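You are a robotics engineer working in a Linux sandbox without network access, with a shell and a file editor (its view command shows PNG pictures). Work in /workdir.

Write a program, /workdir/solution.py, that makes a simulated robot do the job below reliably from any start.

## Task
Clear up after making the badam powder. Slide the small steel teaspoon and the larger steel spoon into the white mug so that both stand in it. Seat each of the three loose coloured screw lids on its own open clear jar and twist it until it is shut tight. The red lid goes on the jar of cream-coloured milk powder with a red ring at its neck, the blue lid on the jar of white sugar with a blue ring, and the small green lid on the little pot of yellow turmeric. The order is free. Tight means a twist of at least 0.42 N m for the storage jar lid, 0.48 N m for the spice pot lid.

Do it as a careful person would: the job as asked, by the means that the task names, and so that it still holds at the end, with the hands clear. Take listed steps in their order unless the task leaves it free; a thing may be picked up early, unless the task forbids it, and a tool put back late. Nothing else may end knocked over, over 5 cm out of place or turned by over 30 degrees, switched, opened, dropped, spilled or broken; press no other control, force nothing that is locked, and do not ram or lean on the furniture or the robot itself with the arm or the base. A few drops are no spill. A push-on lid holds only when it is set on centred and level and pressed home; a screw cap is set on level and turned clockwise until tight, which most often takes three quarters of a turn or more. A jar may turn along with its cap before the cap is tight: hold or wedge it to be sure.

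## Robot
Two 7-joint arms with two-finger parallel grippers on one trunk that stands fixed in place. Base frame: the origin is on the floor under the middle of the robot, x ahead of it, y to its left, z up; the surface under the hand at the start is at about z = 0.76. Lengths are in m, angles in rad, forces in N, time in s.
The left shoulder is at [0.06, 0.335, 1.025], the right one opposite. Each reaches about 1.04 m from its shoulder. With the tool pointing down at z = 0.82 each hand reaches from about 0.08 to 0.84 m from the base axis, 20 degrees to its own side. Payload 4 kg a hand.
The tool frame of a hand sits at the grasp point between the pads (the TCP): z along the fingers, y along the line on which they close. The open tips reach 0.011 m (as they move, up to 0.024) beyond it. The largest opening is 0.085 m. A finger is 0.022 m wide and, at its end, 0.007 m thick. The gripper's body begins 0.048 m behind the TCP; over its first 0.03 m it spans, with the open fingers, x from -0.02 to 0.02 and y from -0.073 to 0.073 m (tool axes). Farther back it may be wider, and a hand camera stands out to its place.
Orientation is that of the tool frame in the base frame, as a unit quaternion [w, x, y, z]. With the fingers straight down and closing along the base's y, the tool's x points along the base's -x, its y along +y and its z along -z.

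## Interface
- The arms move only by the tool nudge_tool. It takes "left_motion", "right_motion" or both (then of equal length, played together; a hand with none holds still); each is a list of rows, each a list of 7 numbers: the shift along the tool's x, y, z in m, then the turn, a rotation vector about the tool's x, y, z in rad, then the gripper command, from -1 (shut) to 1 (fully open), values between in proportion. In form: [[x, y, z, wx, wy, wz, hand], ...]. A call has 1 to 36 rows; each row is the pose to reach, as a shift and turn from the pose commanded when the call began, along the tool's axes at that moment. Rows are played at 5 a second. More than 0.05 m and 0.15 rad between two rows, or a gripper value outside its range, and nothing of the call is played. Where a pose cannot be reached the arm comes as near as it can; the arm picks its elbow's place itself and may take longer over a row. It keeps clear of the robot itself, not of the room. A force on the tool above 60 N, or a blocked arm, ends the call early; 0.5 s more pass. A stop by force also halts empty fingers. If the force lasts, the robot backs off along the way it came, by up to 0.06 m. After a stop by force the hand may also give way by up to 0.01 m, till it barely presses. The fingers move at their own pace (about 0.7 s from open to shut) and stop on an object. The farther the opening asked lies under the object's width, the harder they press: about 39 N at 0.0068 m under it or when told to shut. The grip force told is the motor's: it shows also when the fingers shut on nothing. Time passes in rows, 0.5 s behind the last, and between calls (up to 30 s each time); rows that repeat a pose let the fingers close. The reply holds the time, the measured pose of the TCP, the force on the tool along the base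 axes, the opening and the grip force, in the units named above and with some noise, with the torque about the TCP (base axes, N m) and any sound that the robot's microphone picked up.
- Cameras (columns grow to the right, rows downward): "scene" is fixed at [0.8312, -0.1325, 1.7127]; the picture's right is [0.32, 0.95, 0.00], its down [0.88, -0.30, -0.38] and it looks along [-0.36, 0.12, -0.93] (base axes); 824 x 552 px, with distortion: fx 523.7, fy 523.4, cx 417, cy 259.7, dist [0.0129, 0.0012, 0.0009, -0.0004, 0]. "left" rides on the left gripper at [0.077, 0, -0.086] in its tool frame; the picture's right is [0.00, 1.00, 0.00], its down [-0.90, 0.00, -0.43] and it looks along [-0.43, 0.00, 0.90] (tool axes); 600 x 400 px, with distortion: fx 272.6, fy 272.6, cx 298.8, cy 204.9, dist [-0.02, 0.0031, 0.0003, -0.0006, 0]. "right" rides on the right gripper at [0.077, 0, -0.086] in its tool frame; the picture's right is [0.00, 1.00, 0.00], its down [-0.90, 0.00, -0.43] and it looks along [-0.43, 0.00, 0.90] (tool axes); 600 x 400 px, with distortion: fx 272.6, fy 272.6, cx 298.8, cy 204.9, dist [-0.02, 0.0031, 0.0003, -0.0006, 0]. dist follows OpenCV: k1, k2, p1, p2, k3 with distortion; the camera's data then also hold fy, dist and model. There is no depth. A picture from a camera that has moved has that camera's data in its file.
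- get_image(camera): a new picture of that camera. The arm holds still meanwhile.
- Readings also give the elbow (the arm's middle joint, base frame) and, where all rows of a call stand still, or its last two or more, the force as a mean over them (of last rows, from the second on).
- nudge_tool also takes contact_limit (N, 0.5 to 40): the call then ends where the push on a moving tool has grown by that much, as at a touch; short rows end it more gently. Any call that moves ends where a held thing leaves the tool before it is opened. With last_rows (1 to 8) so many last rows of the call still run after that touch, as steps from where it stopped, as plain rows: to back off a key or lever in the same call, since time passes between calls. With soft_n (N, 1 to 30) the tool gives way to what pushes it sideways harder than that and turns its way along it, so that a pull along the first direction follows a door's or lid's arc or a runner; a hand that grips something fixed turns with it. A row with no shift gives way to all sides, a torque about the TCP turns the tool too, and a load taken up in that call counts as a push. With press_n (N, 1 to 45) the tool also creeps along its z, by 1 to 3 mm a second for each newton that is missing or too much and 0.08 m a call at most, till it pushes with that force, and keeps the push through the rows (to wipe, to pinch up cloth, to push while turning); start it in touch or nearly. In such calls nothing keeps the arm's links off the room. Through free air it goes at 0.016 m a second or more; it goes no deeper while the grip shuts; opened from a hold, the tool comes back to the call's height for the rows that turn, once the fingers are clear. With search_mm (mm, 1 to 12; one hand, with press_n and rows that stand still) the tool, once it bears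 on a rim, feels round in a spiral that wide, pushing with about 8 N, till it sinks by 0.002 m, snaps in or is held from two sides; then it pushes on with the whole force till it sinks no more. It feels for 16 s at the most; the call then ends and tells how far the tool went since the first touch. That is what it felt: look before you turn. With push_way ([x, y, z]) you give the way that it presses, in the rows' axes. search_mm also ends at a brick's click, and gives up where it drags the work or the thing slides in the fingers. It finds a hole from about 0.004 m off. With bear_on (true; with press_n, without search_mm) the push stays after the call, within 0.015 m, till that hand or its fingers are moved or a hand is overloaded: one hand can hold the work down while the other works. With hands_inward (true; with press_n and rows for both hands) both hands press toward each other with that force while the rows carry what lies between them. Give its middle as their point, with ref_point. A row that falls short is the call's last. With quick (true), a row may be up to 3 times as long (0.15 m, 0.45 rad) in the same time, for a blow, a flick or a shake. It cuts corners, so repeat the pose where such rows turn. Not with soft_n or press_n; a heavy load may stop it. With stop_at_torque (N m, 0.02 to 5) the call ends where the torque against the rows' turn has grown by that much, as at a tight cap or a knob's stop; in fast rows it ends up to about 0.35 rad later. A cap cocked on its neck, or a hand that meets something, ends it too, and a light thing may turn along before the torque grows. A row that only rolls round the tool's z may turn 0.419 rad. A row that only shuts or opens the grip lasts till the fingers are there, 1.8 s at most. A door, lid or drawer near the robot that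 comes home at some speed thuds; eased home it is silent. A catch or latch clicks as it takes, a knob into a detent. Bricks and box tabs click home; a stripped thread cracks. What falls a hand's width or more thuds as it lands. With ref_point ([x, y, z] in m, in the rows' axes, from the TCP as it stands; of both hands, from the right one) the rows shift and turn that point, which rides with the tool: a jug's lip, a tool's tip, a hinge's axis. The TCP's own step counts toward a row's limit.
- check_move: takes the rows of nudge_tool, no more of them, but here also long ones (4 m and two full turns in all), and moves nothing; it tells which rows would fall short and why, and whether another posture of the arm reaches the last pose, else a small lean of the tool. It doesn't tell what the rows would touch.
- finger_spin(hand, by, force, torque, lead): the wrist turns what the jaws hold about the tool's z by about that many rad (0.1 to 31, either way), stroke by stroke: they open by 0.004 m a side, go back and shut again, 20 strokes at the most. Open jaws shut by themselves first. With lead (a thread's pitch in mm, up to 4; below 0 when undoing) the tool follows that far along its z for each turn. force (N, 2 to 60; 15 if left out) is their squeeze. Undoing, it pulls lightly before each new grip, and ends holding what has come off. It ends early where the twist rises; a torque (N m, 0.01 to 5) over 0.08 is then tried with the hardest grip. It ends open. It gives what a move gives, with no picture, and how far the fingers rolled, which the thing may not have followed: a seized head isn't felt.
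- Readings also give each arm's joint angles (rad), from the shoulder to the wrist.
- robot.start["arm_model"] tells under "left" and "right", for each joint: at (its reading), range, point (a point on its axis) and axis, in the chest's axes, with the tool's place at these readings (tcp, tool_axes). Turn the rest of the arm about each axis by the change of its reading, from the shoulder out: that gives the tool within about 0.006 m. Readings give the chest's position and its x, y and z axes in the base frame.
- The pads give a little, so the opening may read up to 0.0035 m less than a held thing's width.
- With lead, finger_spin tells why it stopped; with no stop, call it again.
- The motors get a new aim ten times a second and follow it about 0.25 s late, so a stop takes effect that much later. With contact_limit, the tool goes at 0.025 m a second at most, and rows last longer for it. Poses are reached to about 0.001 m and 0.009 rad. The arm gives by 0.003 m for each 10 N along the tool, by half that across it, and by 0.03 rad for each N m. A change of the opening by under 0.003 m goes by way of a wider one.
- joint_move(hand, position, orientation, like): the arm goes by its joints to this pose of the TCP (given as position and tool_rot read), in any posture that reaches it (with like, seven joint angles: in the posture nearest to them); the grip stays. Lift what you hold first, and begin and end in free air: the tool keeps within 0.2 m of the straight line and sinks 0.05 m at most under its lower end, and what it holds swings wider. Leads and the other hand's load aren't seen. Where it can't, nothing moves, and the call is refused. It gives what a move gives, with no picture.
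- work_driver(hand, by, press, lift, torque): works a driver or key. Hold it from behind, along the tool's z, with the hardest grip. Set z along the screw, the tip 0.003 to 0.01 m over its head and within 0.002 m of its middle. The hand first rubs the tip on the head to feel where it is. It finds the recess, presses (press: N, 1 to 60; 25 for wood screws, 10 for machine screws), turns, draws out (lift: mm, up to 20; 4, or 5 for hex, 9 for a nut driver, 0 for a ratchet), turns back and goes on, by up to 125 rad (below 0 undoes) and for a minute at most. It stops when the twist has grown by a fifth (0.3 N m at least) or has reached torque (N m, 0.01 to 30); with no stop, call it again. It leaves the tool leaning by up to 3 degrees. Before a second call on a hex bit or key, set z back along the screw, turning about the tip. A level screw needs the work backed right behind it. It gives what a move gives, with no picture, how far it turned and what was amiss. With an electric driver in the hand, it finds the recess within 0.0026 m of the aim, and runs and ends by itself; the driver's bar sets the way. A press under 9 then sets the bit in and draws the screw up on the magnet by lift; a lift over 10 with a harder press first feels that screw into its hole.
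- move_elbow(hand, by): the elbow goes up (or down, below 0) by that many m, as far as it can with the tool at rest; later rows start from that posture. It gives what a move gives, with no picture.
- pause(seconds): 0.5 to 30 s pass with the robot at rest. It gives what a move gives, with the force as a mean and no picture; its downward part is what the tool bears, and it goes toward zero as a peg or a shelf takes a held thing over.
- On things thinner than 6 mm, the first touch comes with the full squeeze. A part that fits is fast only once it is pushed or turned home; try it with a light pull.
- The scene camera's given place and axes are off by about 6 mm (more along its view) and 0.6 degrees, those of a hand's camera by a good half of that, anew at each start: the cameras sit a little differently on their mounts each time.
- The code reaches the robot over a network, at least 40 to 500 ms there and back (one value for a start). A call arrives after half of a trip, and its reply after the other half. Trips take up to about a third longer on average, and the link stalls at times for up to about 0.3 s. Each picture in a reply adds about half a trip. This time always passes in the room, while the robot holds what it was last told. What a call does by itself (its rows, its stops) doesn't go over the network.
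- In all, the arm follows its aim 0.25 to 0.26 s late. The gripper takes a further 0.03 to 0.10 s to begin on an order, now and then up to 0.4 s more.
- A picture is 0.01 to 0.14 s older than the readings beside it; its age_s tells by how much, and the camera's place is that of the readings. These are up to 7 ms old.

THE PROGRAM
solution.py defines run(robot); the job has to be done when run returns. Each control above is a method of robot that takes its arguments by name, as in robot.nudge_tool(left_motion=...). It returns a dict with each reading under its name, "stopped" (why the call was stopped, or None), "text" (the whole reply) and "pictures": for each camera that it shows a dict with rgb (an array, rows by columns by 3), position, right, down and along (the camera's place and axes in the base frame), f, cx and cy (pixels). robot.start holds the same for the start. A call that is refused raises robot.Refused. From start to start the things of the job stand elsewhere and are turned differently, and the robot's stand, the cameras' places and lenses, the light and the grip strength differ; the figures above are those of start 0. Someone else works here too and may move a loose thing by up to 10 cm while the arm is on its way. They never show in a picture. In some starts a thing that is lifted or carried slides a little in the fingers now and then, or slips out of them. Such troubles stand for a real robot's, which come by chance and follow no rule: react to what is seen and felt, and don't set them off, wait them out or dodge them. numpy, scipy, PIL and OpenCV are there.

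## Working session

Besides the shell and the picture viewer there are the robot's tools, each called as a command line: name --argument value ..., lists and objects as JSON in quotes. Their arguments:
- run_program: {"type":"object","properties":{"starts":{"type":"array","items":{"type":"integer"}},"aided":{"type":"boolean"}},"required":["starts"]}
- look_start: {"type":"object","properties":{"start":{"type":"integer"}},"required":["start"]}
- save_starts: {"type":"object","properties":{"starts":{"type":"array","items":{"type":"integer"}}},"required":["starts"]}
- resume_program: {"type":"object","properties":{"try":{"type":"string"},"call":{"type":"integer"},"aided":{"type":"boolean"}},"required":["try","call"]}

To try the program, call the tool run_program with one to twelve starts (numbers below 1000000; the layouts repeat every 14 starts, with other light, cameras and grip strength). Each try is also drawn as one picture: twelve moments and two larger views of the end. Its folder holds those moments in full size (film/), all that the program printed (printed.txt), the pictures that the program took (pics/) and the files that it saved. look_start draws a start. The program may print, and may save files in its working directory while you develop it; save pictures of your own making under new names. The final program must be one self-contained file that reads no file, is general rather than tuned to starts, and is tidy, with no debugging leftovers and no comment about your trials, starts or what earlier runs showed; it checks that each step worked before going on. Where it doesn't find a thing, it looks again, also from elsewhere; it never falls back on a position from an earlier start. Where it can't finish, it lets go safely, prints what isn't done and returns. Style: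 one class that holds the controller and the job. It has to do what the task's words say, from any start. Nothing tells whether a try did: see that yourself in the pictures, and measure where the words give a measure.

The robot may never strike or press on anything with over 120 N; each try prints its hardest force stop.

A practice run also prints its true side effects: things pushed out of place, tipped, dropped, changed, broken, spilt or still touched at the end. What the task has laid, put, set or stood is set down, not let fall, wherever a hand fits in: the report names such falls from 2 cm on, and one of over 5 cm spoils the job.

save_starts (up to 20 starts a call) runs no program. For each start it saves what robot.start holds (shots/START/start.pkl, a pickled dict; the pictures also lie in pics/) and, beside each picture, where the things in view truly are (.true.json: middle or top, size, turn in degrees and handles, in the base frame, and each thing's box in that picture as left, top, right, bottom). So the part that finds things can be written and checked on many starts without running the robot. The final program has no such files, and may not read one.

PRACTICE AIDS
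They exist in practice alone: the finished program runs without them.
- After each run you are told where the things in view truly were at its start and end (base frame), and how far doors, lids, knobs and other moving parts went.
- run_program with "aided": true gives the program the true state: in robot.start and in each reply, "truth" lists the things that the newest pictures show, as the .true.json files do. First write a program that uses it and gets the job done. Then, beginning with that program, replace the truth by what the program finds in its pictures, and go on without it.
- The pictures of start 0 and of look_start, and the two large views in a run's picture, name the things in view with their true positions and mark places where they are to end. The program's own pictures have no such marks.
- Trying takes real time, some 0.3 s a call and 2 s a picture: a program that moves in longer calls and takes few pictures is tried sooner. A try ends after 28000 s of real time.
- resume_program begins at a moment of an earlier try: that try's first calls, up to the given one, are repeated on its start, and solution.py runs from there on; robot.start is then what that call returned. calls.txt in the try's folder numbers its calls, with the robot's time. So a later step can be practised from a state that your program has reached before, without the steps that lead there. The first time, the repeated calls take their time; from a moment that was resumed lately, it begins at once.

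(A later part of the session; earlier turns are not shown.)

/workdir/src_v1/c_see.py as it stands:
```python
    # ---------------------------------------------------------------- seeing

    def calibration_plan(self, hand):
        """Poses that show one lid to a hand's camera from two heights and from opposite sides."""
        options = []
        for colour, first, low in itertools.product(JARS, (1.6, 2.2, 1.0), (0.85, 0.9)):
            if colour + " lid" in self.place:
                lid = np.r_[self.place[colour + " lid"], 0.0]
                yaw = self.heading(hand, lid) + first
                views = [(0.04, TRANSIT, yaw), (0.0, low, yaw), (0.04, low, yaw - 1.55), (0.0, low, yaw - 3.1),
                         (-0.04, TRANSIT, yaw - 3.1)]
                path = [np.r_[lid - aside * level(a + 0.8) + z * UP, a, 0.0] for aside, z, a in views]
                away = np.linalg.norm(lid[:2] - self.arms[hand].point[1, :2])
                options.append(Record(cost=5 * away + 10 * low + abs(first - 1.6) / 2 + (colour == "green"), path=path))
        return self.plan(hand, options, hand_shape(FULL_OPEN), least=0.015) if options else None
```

View /workdir/runs/023_start104/film.png

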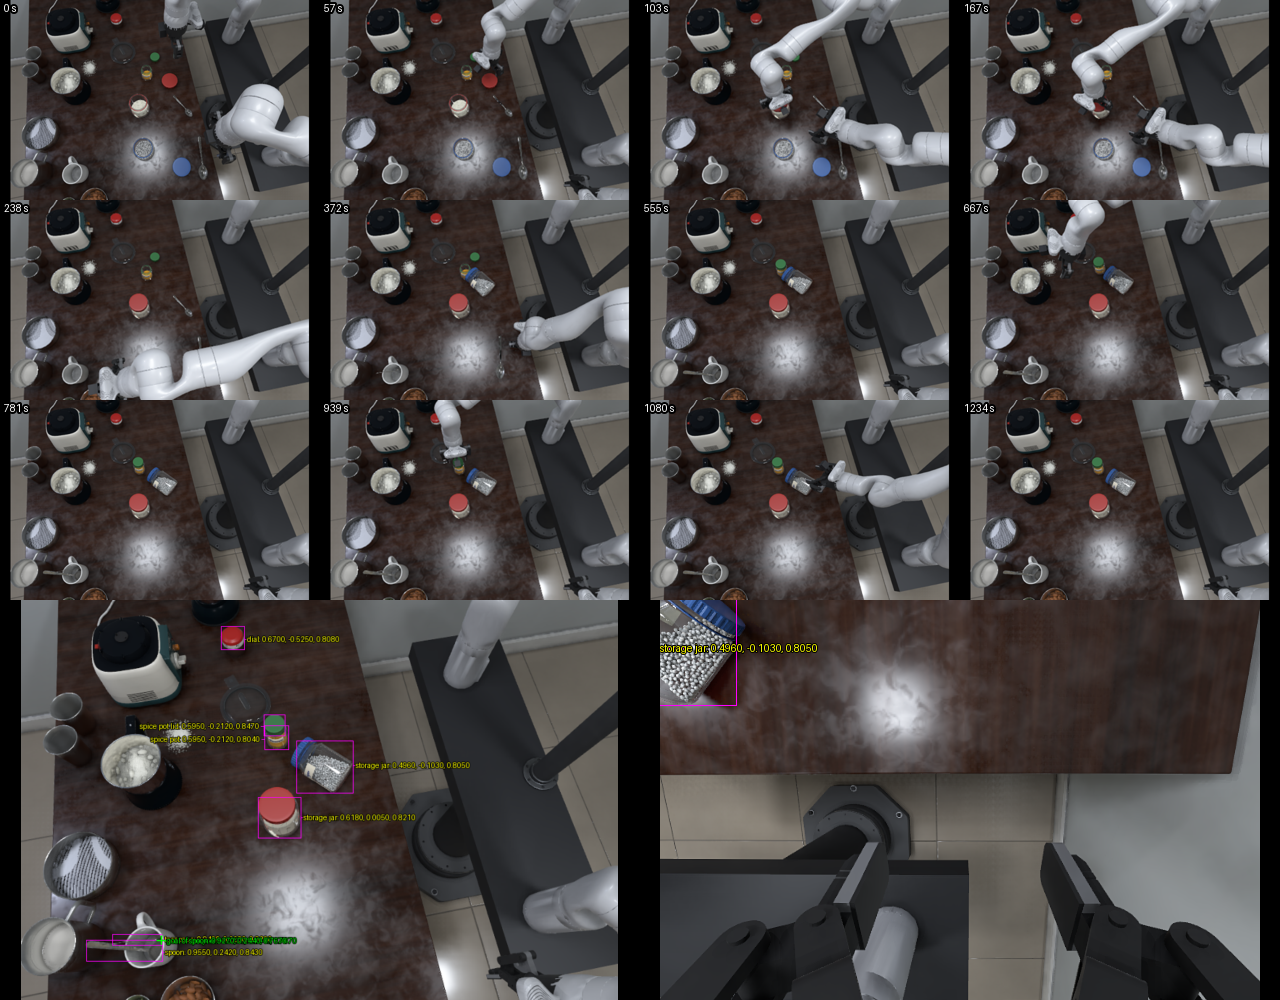

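```bash
cd /workdir && ls && ls dev src tries 2>/dev/null | head -100 && wc -l src/*.py && cat src/a_head.py
```

```text
__pycache__
dev
pics
runs
shots
show_truth.py
solution.py
src
src_bak1
src_v1
start0
dev:
aided.py
base.py
build.sh
cam.py
e1.py
e2.py
e3.py
e4.py
e5.py
e6.py
e7.py
e8.py
ed.py
kin.py
logged.py
mont.py
offline.py
ortho.py
picof.py
replay.py
resume.py
seg.sh
show.sh
slides.py
summ.py
vis.py
x1.py
x2.py
x3.py
y1.py
y2.py
y3.py

src:
a_head.py
a_vision.py
b_motion.py
c_see.py
d_job.py
  103 src/a_head.py
  219 src/a_vision.py
  284 src/b_motion.py
  188 src/c_see.py
  490 src/d_job.py
 1284 total
"""Stand two spoons in a mug and screw three lids tight on their jars.

A tool pose is five numbers: x, y, z, yaw, pitch. The fingers always close
along a level line. At pitch 0 they point down, with the camera on the side
that yaw names; a growing pitch swings them toward that side, camera on top.
"""
import itertools
from types import SimpleNamespace as Record

import cv2
import numpy as np
from scipy import ndimage
from scipy.optimize import least_squares
from scipy.spatial.distance import cdist
from scipy.spatial.transform import Rotation

TABLE = 0.76          # height of the table top
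TRANSIT = 0.99        # lowest tool height for moves by the joints
CARRY = 0.163         # height of a carried lid's top above the table
FULL_OPEN = 0.085
SHUT = 0.0
GIVE = 0.0012         # how far two hands give, together, for each newton between them
UP = np.array([0.0, 0.0, 1.0])
OTHER = {"left": "right", "right": "left"}

# Sizes of the things; heights are above the table.
LID_HEIGHT = 0.015
SEATED = 0.0068       # top of a lid above the rim, seated but not yet turned
STORAGE_JAR = Record(radius=0.045, rim=0.123, ring=0.107, ring_radius=0.039, lid_radius=0.0405,
                     opening=FULL_OPEN, tilt=0.22, hold_height=0.082, hold_pitch=1.47, hold_short=0.014,
                     wedged=True, tight=0.42)
SPICE_POT = Record(radius=0.028, rim=0.088, ring=0.072, ring_radius=0.0238, lid_radius=0.025,
                   opening=0.068, tilt=0.3, hold_height=0.045, hold_pitch=1.42, hold_short=0.010,
                   wedged=False, tight=0.48)
JARS = {"red": STORAGE_JAR, "blue": STORAGE_JAR, "green": SPICE_POT}
MUG = Record(radius=0.039, rim=0.095, floor=0.007, handle_reach=0.078, handle_top=0.088)
SPOONS = {"teaspoon": Record(length=0.14, width=0.029, handle=0.009, grips=(0.02, 0.016), side=-0.012),
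          "spoon": Record(length=0.189, width=0.039, handle=0.0115, grips=(0.045, 0.035, 0.055), side=0.009)}
SPOON_OPENING = 0.032
JOBS = ("red", "blue", "teaspoon", "spoon", "green")
TRIES = 7             # for each job
WORKSPACE = Record(middle=np.array([0.68, 0.05]), reach=0.45)
NEARBY = 0.13         # how far round its last place a thing is looked for first
MOVED = 0.012         # a thing found this far from where it was planned for needs a new plan


def wrap(angle):
    return (angle + np.pi) % (2 * np.pi) - np.pi


def level(yaw):
    """Level unit vector toward yaw."""
    return np.array([np.cos(yaw), np.sin(yaw), 0.0])


def attitude(yaw, pitch):
    """Tool axes as the columns of a matrix; takes arrays too."""
    cy, sy, cp, sp = np.cos(yaw), np.sin(yaw), np.cos(pitch), np.sin(pitch)
    x = np.stack([cy * cp, sy * cp, sp], -1)
    y = np.stack([sy, -cy, 0 * cy], -1)
    z = np.stack([cy * sp, sy * sp, -cp], -1)
    return np.stack([x, y, z], -1)


def pose_for(point, yaw, pitch, on_tool=(0.0, 0.0, 0.0)):
    """The pose that brings a point given in tool axes to a point in the room."""
    return np.r_[point - attitude(yaw, pitch) @ on_tool, yaw, pitch]


def shifted(pose, by):
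    return pose + np.r_[by, 0.0, 0.0]


def at_height(pose, z):
    return shifted(pose, UP * (z - pose[2]))


def fingertip(opening):
    """How far the fingertips reach beyond the tool's point at an opening."""
    return 0.024 - 0.013 * (opening / FULL_OPEN) ** 2.3


def pinch_pose(point, yaw, pitch, opening):
    """The pose with the lowest edge of the fingertips at the height of a point."""
    return pose_for(point + UP * 0.011 * abs(np.sin(pitch)), yaw, pitch, (0, 0, fingertip(opening)))


def hand_shape(opening, load=()):
    """The hand and its load as balls in tool axes: x, y, z, radius, and 1 if it is meant to touch."""
    half, tip, shut = opening / 2, fingertip(opening), 1 - opening / FULL_OPEN
    joint = np.array([half + 0.026, tip - 0.051])
    knuckle = np.array([0.063 - 0.008 * shut ** 2, -0.087 + 0.024 * shut])
    finger = [(0.0075, half + 0.0035, tip - 0.0035, 0.0035, 1), (0.005, half + 0.008, tip - 0.028, 0.008, 1),
              (0.009, *joint, 0.009, 0), (0.008, *(joint + knuckle) / 2, 0.01, 0), (0.008, *knuckle, 0.011, 0)]
    fingers = [(x * a, y * b, *rest) for x, y, *rest in finger for a in (-1, 1) for b in (-1, 1)]
    body = [(0, 0, -0.088, 0.036), (0, 0, -0.12, 0.039), (0, 0, -0.155, 0.039), (0, 0, -0.19, 0.04),
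            (0, 0, -0.23, 0.042), (0, 0, -0.27, 0.05), (0, 0, -0.31, 0.055)]
    plug = [(-0.04, y, z, 0.014) for y in (-0.006, 0.006) for z in (-0.096, -0.111)]
    camera = [(0.084, 0, -0.1, 0.021), (0.055, 0, -0.108, 0.02)]
    camera += [(0.062, y, -0.155, 0.024) for y in (-0.027, 0, 0.027)]
    return np.array(fingers + [(*ball, 0) for ball in body + plug + camera] + [(*ball, 1) for ball in load])
```

```bash
cd /workdir && cat src/a_vision.py src/b_motion.py
```

```text
def project(view, points):
    """Column and row at which a view shows points; far outside the picture for those behind it."""
    x, y, z = np.moveaxis((points - view.position) @ view.axes, -1, 0)
    x, y = np.clip([x, y] / np.maximum(z, 1e-6), -2, 2)
    k1, k2, p1, p2, k3 = view.dist
    r2 = x * x + y * y
    stretch = 1 + r2 * (k1 + r2 * (k2 + r2 * k3))
    return (view.f * (x * stretch + 2 * p1 * x * y + p2 * (r2 + 2 * x * x)) + view.cx,
            view.fy * (y * stretch + 2 * p2 * x * y + p1 * (r2 + 2 * y * y)) + view.cy)


def colours_at(view, points):
    """Colours that a view shows at a grid of points; NaN outside the picture."""
    columns, rows = np.float32(project(view, points))
    return cv2.remap(view.rgb, columns, rows, cv2.INTER_LINEAR, borderValue=(np.nan,) * 3)


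def remounted(view, error):
    """The view of a camera that sits shifted and turned by error, six numbers in its own axes."""
    return Record(**{**vars(view), "position": view.position + view.axes @ error[:3],
                     "axes": view.axes @ Rotation.from_rotvec(error[3:]).as_matrix()})


def tint(rgb, colour):
    """How strongly pixels show a colour, whatever white glare lies on them."""
    r, g, b = np.moveaxis(rgb, -1, 0)
    if colour == "red":
        return r - g - 0.7 * np.abs(g - b)
    if colour == "blue":
        return b - r + 0.3 * (g - r)
    if colour == "green":
        return 2 * g - r - b - np.abs(r - b) / 2
    return np.minimum(np.minimum(r, g), b)


def flatten(view, middle, height, reach, cell):
    """A map of the plane at a height round a point, rows along x, and the place of its first cell."""
    steps = np.arange(-reach, reach + cell / 2, cell)
    grid = np.stack(np.meshgrid(middle[0] + steps, middle[1] + steps, [TABLE + height], indexing="ij"), -1)[:, :, 0]
    return colours_at(view, grid), grid[0, 0, :2]


def slid(image, by):
    """An image with each cell taken from a fraction of cells farther on."""
    return cv2.warpAffine(image, np.float32([[1, 0, -by[1]], [0, 1, -by[0]]]), image.shape[1::-1],
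                          borderValue=(np.nan,) * 3)


def pile(maps, offsets):
    """Mean of maps, each taken from a whole number of cells farther on."""
    total = np.zeros_like(maps[0])
    rows, columns = total.shape
    for image, (i, j) in zip(maps, np.rint(offsets).astype(int)):
        total[max(0, -i):rows - max(0, i), max(0, -j):columns - max(0, j)] += \
            image[max(0, i):rows + min(0, i), max(0, j):columns + min(0, j)]
    return total / len(maps)


def peak(score, origin, cell):
    """The highest score in a map and its place."""
    index = np.unravel_index(np.argmax(score), score.shape)
    return score[index], origin + cell * np.array(index)


def match_circle(view, circle, middle, reach):
    """Score from 0 to 1 and place of the best match for a coloured disc or ring within reach of a point."""
    cell, gap = 0.002, 2.2
    rgb, origin = flatten(view, middle, circle.height, reach + circle.radius + 0.008, cell)
    strength = ndimage.gaussian_filter(tint(rgb, circle.colour), 0.6)
    normals = [level(angle)[:2] for angle in np.arange(36) * np.pi / 18]
    answers = []
    for normal in normals:
        inside, outside = slid(strength, -gap * normal), slid(strength, gap * normal)
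        if circle.kind == "disc":
            answer = np.minimum(inside - outside, inside - 10) / 40
        elif circle.kind == "ring":
            answer = np.minimum(strength - np.maximum(inside, outside), strength + 3) / 16
        else:
            answer = np.minimum(strength - (inside + outside) / 2, 2 * (strength - inside) + 4) / 14
        answers.append(np.nan_to_num(np.clip(answer, -0.3, 1)))
    return peak(pile(answers, np.array(normals) * circle.radius / cell), origin, cell)


def spoon_pattern(length):
    """For a spoon's handle and for its bowl, which lies toward x: the outline as points with outward
    directions, the points where steel glints, and the points just outside where the table is calm."""
    sides = np.array([(x, side * (0.0225 - 0.016 * x), side * np.pi / 2)
                      for x in np.linspace(-0.47, 0.16, 12) for side in (-1, 1)])
    bowl = np.array([(0.345 + 0.158 * np.cos(a), 0.104 * np.sin(a), np.arctan2(0.158 * np.sin(a), 0.104 * np.cos(a)))
                     for a in np.linspace(-2.75, 2.75, 20)])
    sides, bowl = sides * [length, length, 1], bowl * [length, length, 1]
    end = np.array([(-0.485, 0.0), (-0.46, 0.0)]) * length
    beyond = np.array([(-length / 2 - gap, 0.0) for gap in (0.008, 0.014, 0.02)])
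    hollow = np.array([(0.28, 0.0), (0.35, 0.0), (0.43, 0.0)]) * length
    around = bowl[::2, :2] + 0.008 * np.c_[np.cos(bowl[::2, 2]), np.sin(bowl[::2, 2])]
    return (sides, end, beyond), (bowl, hollow, around)


def match_spoon(view, length, middle, reach, cell, yaws, taken=()):
    """Score, and x, y and yaw, of the best match for a spoon within reach of a point but off the places taken."""
    rgb, origin = flatten(view, middle, 0.055 * length, reach + 0.5 * length + 0.025, cell)
    rgb = ndimage.gaussian_filter(rgb, (0.6, 0.6, 0))
    warmth = ndimage.gaussian_filter((rgb[..., 0] - rgb[..., 1]) / (rgb[..., 0] + rgb[..., 1] + 30), 0.001 / cell)
    down, across = np.gradient(np.log(rgb.sum(2) + 90), cell)
    steep, facing = np.hypot(down, across), np.arctan2(across, down)
    busy = ndimage.gaussian_filter(steep, 0.0015 / cell)
    busy = np.nan_to_num(np.float32(busy / (busy + 25)), nan=0.5)
    answers = []
    for angle in np.arange(24) * np.pi / 12:
        step = level(angle)[:2] * 0.002 / cell
        edge = steep / (steep + 20) * (np.cos(facing - angle) ** 6 - 0.3)
        steel = np.clip((slid(warmth, step) - slid(warmth, -step)) / 0.05, -1, 1)
        answers.append(np.nan_to_num(np.float32(edge + 0.1 * steel)))
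    places = origin + cell * np.moveaxis(np.indices(busy.shape), 0, -1)
    free = np.abs(places - middle[:2]).max(2) <= reach
    for place in taken:
        free &= np.linalg.norm(places - place[:2], axis=2) > 0.04
    best = (0.0, None)
    for yaw in yaws:
        turn = np.array([level(yaw)[:2], level(yaw + np.pi / 2)[:2]]) / cell
        product = free
        for outline, glints, calm in spoon_pattern(length):
            edges = [answers[i] for i in np.rint((outline[:, 2] + yaw) * 12 / np.pi).astype(int) % 24]
            product = product * np.maximum(0, pile(edges, outline[:, :2] @ turn)
                                           + 0.3 * pile([busy] * len(glints), glints @ turn)
                                           - 0.4 * pile([busy] * len(calm), calm @ turn))
        score, place = peak(np.sqrt(product), origin, cell)
        if score >= best[0]:
            best = score, np.r_[place, wrap(yaw)]
    return best


def trace(view, circle, span, middle, axes, radius):
    """Find a circle's outline within span of where it is expected, round middle in the x-y plane of axes.

    Returns rows of a ray in the camera's axes and how far below the circle that bit of outline lies:
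    a lid is outlined by its top edge where its wall faces away, and elsewhere by its bottom edge.
    """
    outward = np.array([axes @ level(angle) for angle in np.arange(120) * np.pi / 60])
    drop = LID_HEIGHT * (outward @ (view.position - middle) > radius) * (circle.kind == "disc")
    feet = middle + radius * outward - drop[:, None] * axes[:, 2]
    pixel = np.linalg.norm(middle - view.position) / view.f
    steps = np.arange(-span - 3 * pixel, span + 3 * pixel, pixel / 4)
    rgb = colours_at(view, feet[:, None] + steps[:, None] * outward[:, None])
    strength = tint(rgb, circle.colour)
    if circle.kind == "disc":
        falls = [np.maximum(0, -ndimage.gaussian_filter1d(np.maximum(profile, 0), 3, order=1))
                 for profile in (strength, 300 * strength / (rgb.sum(2) + 40))]
        answer = 4 * np.sqrt(falls[0] * falls[1])
    else:
        width = 0.0012 / pixel * 4 + 2
        answer = -width ** 2 * ndimage.gaussian_filter1d(strength, width, order=2, truncate=3)
    answer = np.nan_to_num(answer)
    best = answer.argmax(1)
    weight = np.maximum(0, answer - 0.6 * answer.max(1, keepdims=True))
    weight *= np.abs(np.arange(len(steps)) - best[:, None]) < 9
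    found = weight @ steps / (weight.sum(1) + 1e-9) - 0.4 * pixel * (circle.kind == "disc")
    clear = (answer.max(1) > 3) & (np.abs(found) < span) & ~np.isnan(strength).any(1)
    return np.c_[(feet + found[:, None] * outward - view.position) @ view.axes, drop][clear]


def misfit(view, outline, middle, axes, radius):
    """How far each traced ray passes outside a circle round middle in the x-y plane of axes."""
    eye, rays = (view.position - middle) @ axes, outline[:, :3] @ view.axes.T @ axes
    hits = eye[:2] - rays[:, :2] * ((eye[2] + outline[:, 3]) / rays[:, 2])[:, None]
    return np.linalg.norm(hits, axis=1) - radius


def best_fit(errors, start):
    """Parameters that make errors, given in metres, small; wild ones count for little."""
    for scale in (0.0015, 0.0004):
        start = least_squares(errors, start, loss="cauchy", f_scale=scale, x_scale=0.001).x
    return start


def fit_circle(view, circle, shape_of, start, spans):
    """Fit the parameters from which shape_of gives a circle's middle, axes and radius to its outline in a view.

    Returns them with the share of the whole outline that agrees.
    """
    for span in spans:
        outline = trace(view, circle, span, *shape_of(start))
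        if len(outline) < 20:
            return start, 0.0
        start = best_fit(lambda guess: misfit(view, outline, *shape_of(guess)), start)
    tolerance = 1.5 * np.linalg.norm(shape_of(start)[0] - view.position) / view.f
    return start, np.sum(np.abs(misfit(view, outline, *shape_of(start))) < tolerance) / 120


def lying(circle):
    """The shape_of for a level circle at its usual height, with x, y and the radius as the parameters."""
    return lambda guess: (np.r_[guess[:2], TABLE + circle.height], np.eye(3), guess[2])


def fit_mount(views, circle, places):
    """A camera's mounting error from views of one lid found at places; also the lid's place and the misfit."""
    fit = np.r_[np.zeros(6), np.mean(places, 0), circle.radius]
    for span in (0.005, 0.002):
        outlines = [trace(remounted(view, fit[:6]), circle, span, *lying(circle)(np.r_[place, fit[8]]))
                    for view, place in zip(views, places)]

        def errors(guess):
            seen = [misfit(remounted(view, guess[:6]), outline, *lying(circle)(guess[6:]))
                    for view, outline in zip(views, outlines)]
            return np.concatenate(seen + [0.06 * guess[:3], 0.04 * guess[3:6]])

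        fit = best_fit(errors, fit)
        places = [fit[6:8]] * len(views)
    return fit[:6], fit[6:8], np.percentile(np.abs(errors(fit)), 80)


def fit_offset(view, seen, true):
    """The least mounting error that explains why a view shows the true points at the seen ones."""
    def errors(guess):
        pixels = np.subtract(project(remounted(view, guess), true), project(view, seen))
        return np.r_[pixels.ravel(), 60 * guess[:3], 40 * guess[3:]]

    return least_squares(errors, np.zeros(6), x_scale=0.001).x
class ClearUp:
    """The controller and the job. A step that fails raises RuntimeError."""

    def __init__(self, robot):
        self.robot = robot
        self.state = robot.start
        self.arms = {hand: self.read_arm(hand) for hand in OTHER}
        self.opening = dict.fromkeys(OTHER, FULL_OPEN)
        self.aim = {hand: self.measured(hand) for hand in OTHER}
        self.mount = {camera: np.zeros(6) for camera in ("scene", *OTHER)}
        self.calibrated = {}  # the lid on which each hand's camera was calibrated
        self.place = {}      # x, y of each known thing, and for a spoon the yaw toward its bowl
        self.unseen = set()  # things that were not found at their places
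        self.load = {}       # what each hand carries, and where it came from
        self.way_in = {}     # the poses by which a hand came to a jar's side
        self.capped = set()  # colours whose lid sits on its jar, tight or not
        self.done = set()

    # ------------------------------------------------------------ kinematics

    def read_arm(self, hand):
        model = self.robot.start["arm_model"][hand]
        chest = np.array(self.robot.start["chest position"])
        axis = np.array(model["axis"])
        axis /= np.linalg.norm(axis, axis=1, keepdims=True)
        limits = np.array(model["range"]) + [0.1, -0.1]
        limits[3, 0] = 0.3
        return Record(at=np.array(model["at"]), low=limits[:, 0], high=limits[:, 1], axis=axis,
                      cross=np.cross(np.eye(3), axis[:, None]), point=np.array(model["point"]) + chest,
                      tcp=np.array(model["tcp"]) + chest, axes=np.array(model["tool_axes"]).T)

    def chain(self, hand, q):
        """Tool position and axes, and each joint's point and axis, for arrays of joint angles."""
        arm = self.arms[hand]
        turn, shift = np.broadcast_to(np.eye(3), q.shape[:-1] + (3, 3)), 0.0
        points, spins = [], []
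        for i, cross in enumerate(arm.cross):
            points.append(turn @ arm.point[i] + shift)
            spins.append(turn @ arm.axis[i])
            angle = (q[..., i] - arm.at[i])[..., None, None]
            turn = turn @ (np.eye(3) + np.sin(angle) * cross + (1 - np.cos(angle)) * (cross @ cross))
            shift = points[-1] - turn @ arm.point[i]
        return turn @ arm.tcp + shift, turn @ arm.axes, np.stack(points, -2), np.stack(spins, -2)

    def solve(self, hand, q, poses, steps):
        """Least joint motion from each q to each pose, and whether it gets there."""
        arm = self.arms[hand]
        goal = attitude(poses[:, 3], poses[:, 4])
        for _ in range(steps):
            tcp, axes, points, spins = self.chain(hand, q)
            error = np.c_[poses[:, :3] - tcp, 0.15 * np.cross(axes, goal, axis=1).sum(2)]
            reached = (np.linalg.norm(error, axis=1) < 5e-4) & ((axes * goal).sum((1, 2)) > 2)
            jacobian = np.concatenate([np.cross(spins, tcp[:, None] - points), 0.3 * spins], 2)
            for _ in range(2):
                square = jacobian.transpose(0, 2, 1) @ jacobian + 2e-5 * np.eye(6)
                change = (jacobian @ np.linalg.solve(square, error[..., None]))[..., 0]
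                jacobian[((q <= arm.low) & (change < 0)) | ((q >= arm.high) & (change > 0))] = 0
            change /= np.maximum(1, np.abs(change).max(1, keepdims=True) / 0.3)
            q = np.clip(q + change, arm.low, arm.high)
        return q, reached

    def heading(self, hand, point):
        """Direction from a hand's shoulder to a point."""
        away = np.asarray(point)[..., :2] - self.arms[hand].point[1, :2]
        return np.arctan2(away[..., 1], away[..., 0])

    def posture(self, hand, poses, swivel):
        """Joint angles for poses, with the elbow up and swung out by about swivel."""
        sign = self.arms[hand].axis[0, 2]
        heading = self.heading(hand, poses[:, :3] - 0.3 * attitude(poses[:, 3], poses[:, 4])[..., 2])
        roll = wrap(poses[:, 3] - heading)
        q = np.tile([0.0, 0.6, 0.0, 1.5, 0.0, 1.04, 0.0], (len(poses), 1))
        q[:, 0], q[:, 2] = sign * heading + 0.6 * swivel, -swivel
        q[:, 5] -= poses[:, 4] * np.cos(roll)
        q[:, 6] = np.clip(sign * roll, -2.9, 2.9)
        return self.solve(hand, q, poses, 25)

    # -------------------------------------------------------------- planning

    def obstacles(self, touch=()):
        """The known things as upright cylinders: x, y, radius, height, and 1 if they may be touched."""
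        found = [(0.0, 0.0, 0.045, 1.0, 0)]  # the robot's own mast
        for name, place in self.place.items():
            colour, _, kind = name.rpartition(" ")
            if kind == "lid":
                parts = [(place, JARS[colour].lid_radius, LID_HEIGHT)]
            elif kind == "jar":
                parts = [(place, JARS[colour].radius, JARS[colour].rim + SEATED)]
            elif kind == "mug":
                parts = [(place, MUG.radius, MUG.rim)]
                found.append((*place, MUG.handle_reach, MUG.handle_top, 1))
                if "mug" not in touch:
                    parts += [(place, 0.4 * SPOONS[spoon].length, 0.92 * SPOONS[spoon].length)
                              for spoon in SPOONS if spoon in self.done]
            else:
                half = level(place[2])[:2] * (SPOONS[name].length / 2 - 0.01)
                parts = [(place[:2] + half * s, 0.018 if s > 0.5 else 0.009, 0.015) for s in np.linspace(-1, 1, 9)]
            found += [(*middle, radius, height, name in touch) for middle, radius, height in parts]
        return np.array(found)

    def balls(self, hand, q, shape):
        """The balls that cover a hand and its arm at each row of q, as hand_shape lists them."""
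        tcp, axes, points, _ = self.chain(hand, q)
        share = np.linspace(0, 1, 6)[:, None]
        links = [points[:, None, a] * (1 - share) + points[:, None, b] * share for a, b in ((1, 3), (3, 5))]
        on_hand = tcp[:, None] + shape[:, :3] @ axes.transpose(0, 2, 1)
        sizes = np.r_[shape[:, 3:], np.tile([0.056, 0], (12, 1))]
        return np.c_[np.concatenate([on_hand] + links, 1).reshape(-1, 3), np.tile(sizes, (len(q), 1))]

    def other_arm(self, hand):
        other = OTHER[hand]
        return self.balls(other, self.joints(other)[None], hand_shape(self.opening[other]))

    def clearance(self, hand, q, shape, things, other):
        """Least gap, over the rows of q, to the table, the things and the other arm's balls."""
        balls = self.balls(hand, q, shape)
        radii, touches = balls[:, 3:4], balls[:, 4:]
        beside = cdist(balls[:, :2], things[:, :2]) - things[:, 2]
        above = balls[:, 2:3] - TABLE - things[:, 3]
        gap = np.where((beside > 0) & (above > 0), np.hypot(beside, above), np.maximum(beside, above))
        return min((balls[:, 2:3] - radii - TABLE + touches).min(), (gap - radii + touches * things[:, 4]).min(),
                   (cdist(balls[:, :3], other[:, :3]) - radii - other[:, 3]).min())

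    def plan(self, hand, options, shape, touch=(), from_here=False, other=None, least=0.003):
        """The cheapest option whose path the arm can follow without touching anything, or None.

        An option has a cost and a path of poses. It comes back with the joint angles along it.
        """
        swivels = (0.0,) if from_here else (0.0, -0.5, 0.5)
        options = [Record(**vars(option), swivel=swivel, hand=hand) for option in options for swivel in swivels]
        paths = np.array([option.path for option in options])
        if from_here:
            q, able = np.tile(self.joints(hand), (len(paths), 1)), np.ones(len(paths), bool)
            here = np.tile(self.pose(hand, paths[0, 0, 3]), (len(paths), 1, 1))
            paths = np.concatenate([here, paths], 1)
        else:
            q, able = self.posture(hand, paths[:, 0], np.array([option.swivel for option in options]))
        track, marks = [q], [0]
        for start, end in zip(paths.transpose(1, 0, 2), paths.transpose(1, 0, 2)[1:]):
            steps = int(np.ceil((np.abs(end - start) / [0.04, 0.04, 0.03, 0.3, 0.2]).max())) or 1
            for i in range(1, steps + 1):
                q = q.copy()
                if able.any():
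                    q[able], able[able] = self.solve(hand, q[able], (start + (end - start) * i / steps)[able], 5)
                track.append(q)
            marks.append(len(track) - 1)
        track = np.stack(track, 1)
        things, other, best = self.obstacles(touch), self.other_arm(hand) if other is None else other, None
        for i in sorted(np.flatnonzero(able), key=lambda i: options[i].cost):
            option = options[i]
            if best and option.cost >= best.cost:
                break
            option.q, option.marks = track[i], marks
            option.gap = self.clearance(hand, track[i, int(from_here):], shape, things, other)
            room = np.minimum(track[i] - self.arms[hand].low, self.arms[hand].high - track[i]).min()
            option.cost += 120 * max(0.0, 0.018 - option.gap) + 3 * max(0.0, 0.25 - room) + 0.2 * abs(option.swivel)
            if option.gap >= least and (not best or option.cost < best.cost):
                best = option
        return best

    # ---------------------------------------------------------------- moving

    def joints(self, hand):
        return np.array(self.state[hand + "_joint angles"])

    def measured(self, hand):
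        w, x, y, z = self.state[hand + "_tool_rot"]
        return np.array(self.state[hand + "_position"]), Rotation.from_quat([x, y, z, w]).as_matrix()

    def pose(self, hand, near_yaw=0.0):
        """The pose that a hand is aimed at, with its yaw within half a turn of near_yaw."""
        position, axes = self.aim[hand]
        yaw = near_yaw + wrap(np.arctan2(axes[0, 1], -axes[1, 1]) - near_yaw)
        return np.r_[position, yaw, np.arctan2(axes[2, 0], -axes[2, 2])]

    def command(self, name, **arguments):
        try:
            self.state = getattr(self.robot, name)(**arguments)
        except self.robot.Refused as refusal:
            raise RuntimeError(f"{name} was refused: {refusal}") from None
        return self.state["stopped"]

    def move(self, hand, *path, step=0.04, turn=0.13, rest=0, **feel):
        """Go through poses in straight lines. Returns True if a stop asked for in feel ended it."""
        poses = [self.pose(hand, path[0][3])]
        for goal in path:
            span = goal - poses[-1]
            count = int(np.ceil(max(np.linalg.norm(span[:3]) / step, np.linalg.norm(span[3:]) / turn))) or 1
            poses += [goal - span * (count - i) / count for i in range(1, count + 1)]
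        poses = poses[1:] + [poses[-1]] * rest
        grip = 2 * self.opening[hand] / FULL_OPEN - 1
        for first in range(0, len(poses), 36):
            origin, axes = self.aim[hand]
            rows = []
            for pose in poses[first:first + 36]:
                self.aim[hand] = pose[:3], attitude(*pose[3:])
                turned = Rotation.from_matrix(axes.T @ self.aim[hand][1]).as_rotvec()
                rows.append(np.r_[(pose[:3] - origin) @ axes, turned, grip].tolist())
            try:
                stopped = self.command("nudge_tool", **{hand + "_motion": rows}, **feel)
            except RuntimeError:
                self.aim[hand] = origin, axes
                raise
            position, axes = self.measured(hand)
            astray = (np.linalg.norm(position - self.aim[hand][0]) > 0.025
                      or np.trace(axes.T @ self.aim[hand][1]) < 2.97)
            if stopped or astray or "press_n" in feel:
                self.aim[hand] = position, axes
            if stopped and "asked" in stopped:
                return True
            if stopped or astray:
                raise RuntimeError(f"the {hand} hand stopped short: {stopped}")
        return False

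    def settle(self, hand, pose):
        """Go to a pose in free air, and take out any offset that earlier touches have left."""
        for _ in range(3):
            self.move(hand, pose, step=0.025, rest=2)
            if np.linalg.norm(self.measured(hand)[0] - pose[:3]) < 0.0017:
                break
            self.aim[hand] = self.measured(hand)

    def set_grip(self, hand, opening):
        """Open or shut the fingers; returns the opening that they come to."""
        self.opening[hand] = opening
        self.move(hand, self.pose(hand))
        return self.state[hand + "_opening"]

    def travel(self, hand, goal, load=()):
        """Go through free air to the posture goal, over whatever stands between."""
        start = self.joints(hand)
        if np.abs(goal - start).max() < 0.05:
            return
        shape, things, other = hand_shape(self.opening[hand], load), self.obstacles(), self.other_arm(hand)
        routes = [[goal]] + [[start + (goal - start) * share - np.eye(7)[1] * lift, goal]
                             for lift in (0.2, 0.45) for share in (0.5, 0.15, 0.85)]
        gaps = [self.clearance(hand, np.concatenate([np.linspace(a, b, 16)[1:] for a, b in
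                                                     zip([start] + route, route)]), shape, things, other)
                for route in routes]
        if max(gaps) < 0.003:
            raise RuntimeError(f"there is no free way for the {hand} arm")
        wanted = min(0.03, max(gaps) - 0.003)
        for q in next(route for route, gap in zip(routes, gaps) if gap >= wanted):
            position, axes = self.chain(hand, q)[:2]
            x, y, z, w = Rotation.from_matrix(axes).as_quat().tolist()
            stopped = self.command("joint_move", hand=hand, position=position.tolist(),
                                   orientation=[w, x, y, z], like=q.tolist())
            self.aim[hand] = self.measured(hand)
            if stopped:
                raise RuntimeError(f"the {hand} arm stopped on its way: {stopped}")

    def withdraw(self, hand, touch=()):
        """Bring a hand up to the transit height, by the way it came or else backing out along its fingers."""
        here, way = self.pose(hand), self.way_in.pop(hand, None)
        if here[2] > TRANSIT - 0.01:
            return
        if way:
            depth = np.linalg.norm((here - way[-1])[:3])
            self.move(hand, *[pose for pose in way[-2::-1] if np.linalg.norm((pose - way[-1])[:3]) > depth], way[0],
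                      step=0.025)
            return
        inward = -level(self.heading(hand, here))
        options = []
        for back, pull, steepen in itertools.product((0.04, 0.025, 0.06), (0.0, 0.04, 0.08), (0.0, 0.3, 0.6)):
            out = shifted(here, -back * attitude(*here[3:])[:, 2])
            top = at_height(shifted(out, pull * inward), max(TRANSIT, out[2]))
            top[4] -= steepen * np.clip(here[4], -1, 1)
            half = (out + top) / 2
            half[4] = (out[4] + 2 * top[4]) / 3
            options.append(Record(cost=10 * abs(back - 0.04) + 4 * pull + steepen / 2, path=[out, half, top]))
        way = self.plan(hand, options, hand_shape(self.opening[hand]), touch, from_here=True, least=-1) or options[0]
        self.move(hand, way.path[0], step=0.02)
        self.move(hand, *way.path[1:])

    def park_posture(self, hand):
        """Beside the robot, out of the other arm's way and of the scene camera's view."""
        shoulder = self.arms[hand].point[1]
        pose = np.array([[shoulder[0] + 0.25, shoulder[1] * 1.35, 1.06, 0.0, 0.25]])
        return self.posture(hand, pose, np.zeros(1))[0][0]

    def park(self, hand):
        self.withdraw(hand)
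        self.travel(hand, self.park_posture(hand))
```

```bash
cd /workdir && cat src/c_see.py
```

```text
    # ---------------------------------------------------------------- seeing

    def look(self, camera):
        picture = self.robot.get_image(camera=camera)["pictures"][camera]
        view = Record(rgb=np.float32(picture["rgb"]), position=np.array(picture["position"]),
                      axes=np.array([picture[axis] for axis in ("right", "down", "along")]).T,
                      f=picture["f"], fy=picture.get("fy", picture["f"]), cx=picture["cx"], cy=picture["cy"],
                      dist=picture.get("dist", np.zeros(5)))
        return remounted(view, self.mount[camera])

    def circle(self, name):
        """The circle by which a round thing is known: a lid's top, an open jar's ring, the mug's rim."""
        if name == "mug":
            return Record(kind="rim", colour="white", radius=MUG.radius - 0.001, height=MUG.rim)
        colour, part = name.split()
        jar = JARS[colour]
        if part == "ring" or (part == "jar" and colour not in self.capped):
            return Record(kind="ring", colour=colour, radius=jar.ring_radius, height=jar.ring)
        return Record(kind="disc", colour=colour, radius=jar.lid_radius,
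                      height=LID_HEIGHT if part == "lid" else jar.rim + 0.005)

    def spot_spoon(self, view, name, middle, reach, least):
        """Where a view shows a spoon lying, or None. What looks more like the other spoon is passed over."""
        length, rival = SPOONS[name].length, next(other for other in SPOONS if other != name)
        yaws, taken = np.arange(90) * np.pi / 45, []
        for _ in range(2):
            score, place = match_spoon(view, length, middle, reach, 0.002, yaws, taken)
            if score < least:
                return None
            near = place[2] + np.linspace(-0.06, 0.06, 9)
            if rival in self.done or match_spoon(view, SPOONS[rival].length, place, 0.035, 0.002, near)[0] < score:
                return match_spoon(view, length, place, 0.005, 0.001, near)[1]
            taken.append(place)
        return None

    def spot(self, view, name, middle, reach, whole=False):
        """Where a view shows a thing within reach of a point, or None; with whole, it must be all in sight."""
        if name in SPOONS:
            return self.spot_spoon(view, name, middle, reach, 0.4 if whole else 0.36)
        circle = self.circle(name)
        score, place = match_circle(view, circle, middle, reach)
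        if score < ((0.8 if name == "mug" else 0.6) if whole else 0.45):
            return None
        fit, share = fit_circle(view, circle, lying(circle), np.r_[place, circle.radius], (0.004, 0.002))
        return fit[:2] if share > 0.4 and abs(fit[2] / circle.radius - 1) < 0.12 else None

    def confirm_spoon(self, view, name):
        """A spoon's place from a view that shows it faintly but just where it is known to lie, or None."""
        known = self.place[name]
        score, place = match_spoon(view, SPOONS[name].length, known, 0.008, 0.001,
                                   known[2] + np.linspace(-0.1, 0.1, 13))
        return place if score > 0.26 else None

    def find(self, hand, name):
        """Measure a thing's place with a hand's camera."""
        view = self.look(hand)
        place = self.spot(view, name, self.place[name], NEARBY)
        if place is None and name in SPOONS:
            place = self.confirm_spoon(view, name)
        if place is None:
            self.unseen.add(name)
            raise RuntimeError(f"the {name} is not to be seen where it was")
        self.place[name] = place

    def find_held_lid(self, hand, colour, pitch):
        """The middle of a held lid's top in tool axes, and the tool's pitch that holds the lid level."""
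        position, axes = self.measured(hand)
        circle = self.circle(colour + " lid")

        def shape_of(guess):
            return position + axes @ guess[:3], axes @ attitude(0.0, guess[3]).T, circle.radius

        fit, share = fit_circle(self.look(hand), circle, shape_of,
                                np.r_[self.lid_on_tool(JARS[colour], pitch), pitch], (0.014, 0.006, 0.002))
        if share < 0.6 or abs(fit[3] - pitch) > 0.3:
            raise RuntimeError(f"the {colour} lid does not lie well in the fingers")
        return fit[:3], fit[3]

    def things(self):
        """The names of the things that should be standing or lying on the table."""
        return ([colour + " jar" for colour in JARS] + [colour + " lid" for colour in JARS if colour not in self.capped]
                + ["mug"] + [name for name in SPOONS if name not in self.done])

    def missing(self):
        return [name for name in self.things() if name not in self.place or name in self.unseen]

    def take_in(self, view, names, middle, reach):
        """Bring the places of things up to date from one view; small differences leave finer measurements alone."""
        for name in names:
            known, place = self.place.get(name), None
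            if known is not None:
                place = self.spot(view, name, known, NEARBY, whole=True)
            if place is None and (name in self.missing() or name.endswith("lid")):
                place = self.spot(view, name, middle, reach, whole=True)
            if place is not None:
                self.unseen.discard(name)
                if known is None or self.differ(place, known):
                    self.place[name] = place

    @staticmethod
    def differ(place, other):
        change = place - other
        return np.linalg.norm(change[:2]) > MOVED or np.any(np.abs(wrap(change[2:])) > 0.15)

    def review(self, view):
        """Check in a view which jars bear their lids, and that no spoon lies beside the mug."""
        for colour in JARS:
            jar = self.place.get(colour + " jar")
            if jar is None:
                continue
            if self.spot(view, colour + " ring", jar, 0.03, whole=True) is not None:
                self.capped.discard(colour)
                self.done.discard(colour)
            elif self.spot(view, colour + " top", jar, 0.03, whole=True) is not None:
                self.capped.add(colour)
                self.place.pop(colour + " lid", None)
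        for name in self.done & set(SPOONS):
            if self.spot(view, name, self.place["mug"], 0.2, whole=True) is not None:
                self.done.remove(name)

    def survey(self):
        """With the arms parked, find all things: in the scene picture, and what that misses from the hands."""
        view = self.look("scene")
        self.review(view)
        self.take_in(view, self.things(), WORKSPACE.middle, WORKSPACE.reach)
        for hand in OTHER:
            side = np.sign(self.arms[hand].point[1, 1])
            for ahead, aside in ((0.45, 0.1), (0.45, 0.32), (0.72, 0.32), (0.72, 0.1)):
                pose = np.array([ahead, side * aside, TRANSIT + 0.07, 0.0, 0.45])
                q, able = self.posture(hand, pose[None], np.zeros(1))
                if self.missing() and able[0]:
                    self.travel(hand, q[0])
                    self.take_in(self.look(hand), self.missing(), pose[:2] + [0.06, 0.0], 0.25)
            self.park(hand)

    def calibration_plan(self, hand):
        """Poses that show one lid to a hand's camera from two heights and from opposite sides."""
        options = []
        for colour, first, low in itertools.product(JARS, (1.6, 2.2, 1.0), (0.85, 0.9)):
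            if colour + " lid" in self.place:
                lid = np.r_[self.place[colour + " lid"], 0.0]
                yaw = self.heading(hand, lid) + first
                views = [(0.04, TRANSIT, yaw), (0.0, low, yaw), (0.04, low, yaw - 1.55), (0.0, low, yaw - 3.1),
                         (-0.04, TRANSIT, yaw - 3.1)]
                path = [np.r_[lid - aside * level(a + 0.8) + z * UP, a, 0.0] for aside, z, a in views]
                away = np.linalg.norm(lid[:2] - self.arms[hand].point[1, :2])
                cost = 5 * away + 10 * low + abs(first - 1.6) / 2 + (colour == "green")
                options.append(Record(cost=cost, path=path, name=colour + " lid"))
        return self.plan(hand, options, hand_shape(FULL_OPEN), least=0.015) if options else None

    def calibrate_hand(self, hand):
        """Learn how a hand's camera really sits."""
        plan = self.calibration_plan(hand)
        if not plan:
            raise RuntimeError(f"there is no lid to show to the {hand} camera")
        self.mount[hand] = np.zeros(6)
        self.travel(hand, plan.q[0])
        views, places = [], []
        for pose in plan.path:
            self.move(hand, pose, rest=4)
            views.append(self.look(hand))
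            places.append(self.spot(views[-1], plan.name, self.place[plan.name], NEARBY))
        self.park(hand)
        if any(place is None for place in places) or np.ptp(places, axis=0).max() > 0.025:
            raise RuntimeError(f"the {plan.name} did not keep still for the {hand} camera")
        mount, place, spread = fit_mount(views, self.circle(plan.name), places)
        if spread > 0.0012:
            raise RuntimeError(f"the pictures of the {hand} camera do not agree")
        self.mount[hand], self.place[plan.name] = mount, place
        self.calibrated[hand] = plan.name

    def calibrate(self):
        """Calibrate the hands' cameras, then the scene camera by the lids that they have measured."""
        for hand in OTHER:
            if hand not in self.calibrated:
                self.calibrate_hand(hand)
        names = set(self.calibrated.values()) & set(self.place)
        self.mount["scene"] = np.zeros(6)
        view = self.look("scene")
        pairs = [(self.spot(view, name, self.place[name], 0.04), self.place[name]) for name in names]
        points = [[np.r_[place, TABLE + LID_HEIGHT] for place in pair] for pair in pairs if pair[0] is not None]
        if points:
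            self.mount["scene"] = fit_offset(view, *np.swapaxes(points, 0, 1))
            view = remounted(view, self.mount["scene"])
            for name in set(self.place) - names:
                place = self.spot(view, name, self.place[name], 0.04)
                self.place[name] = self.place[name] if place is None else place
```

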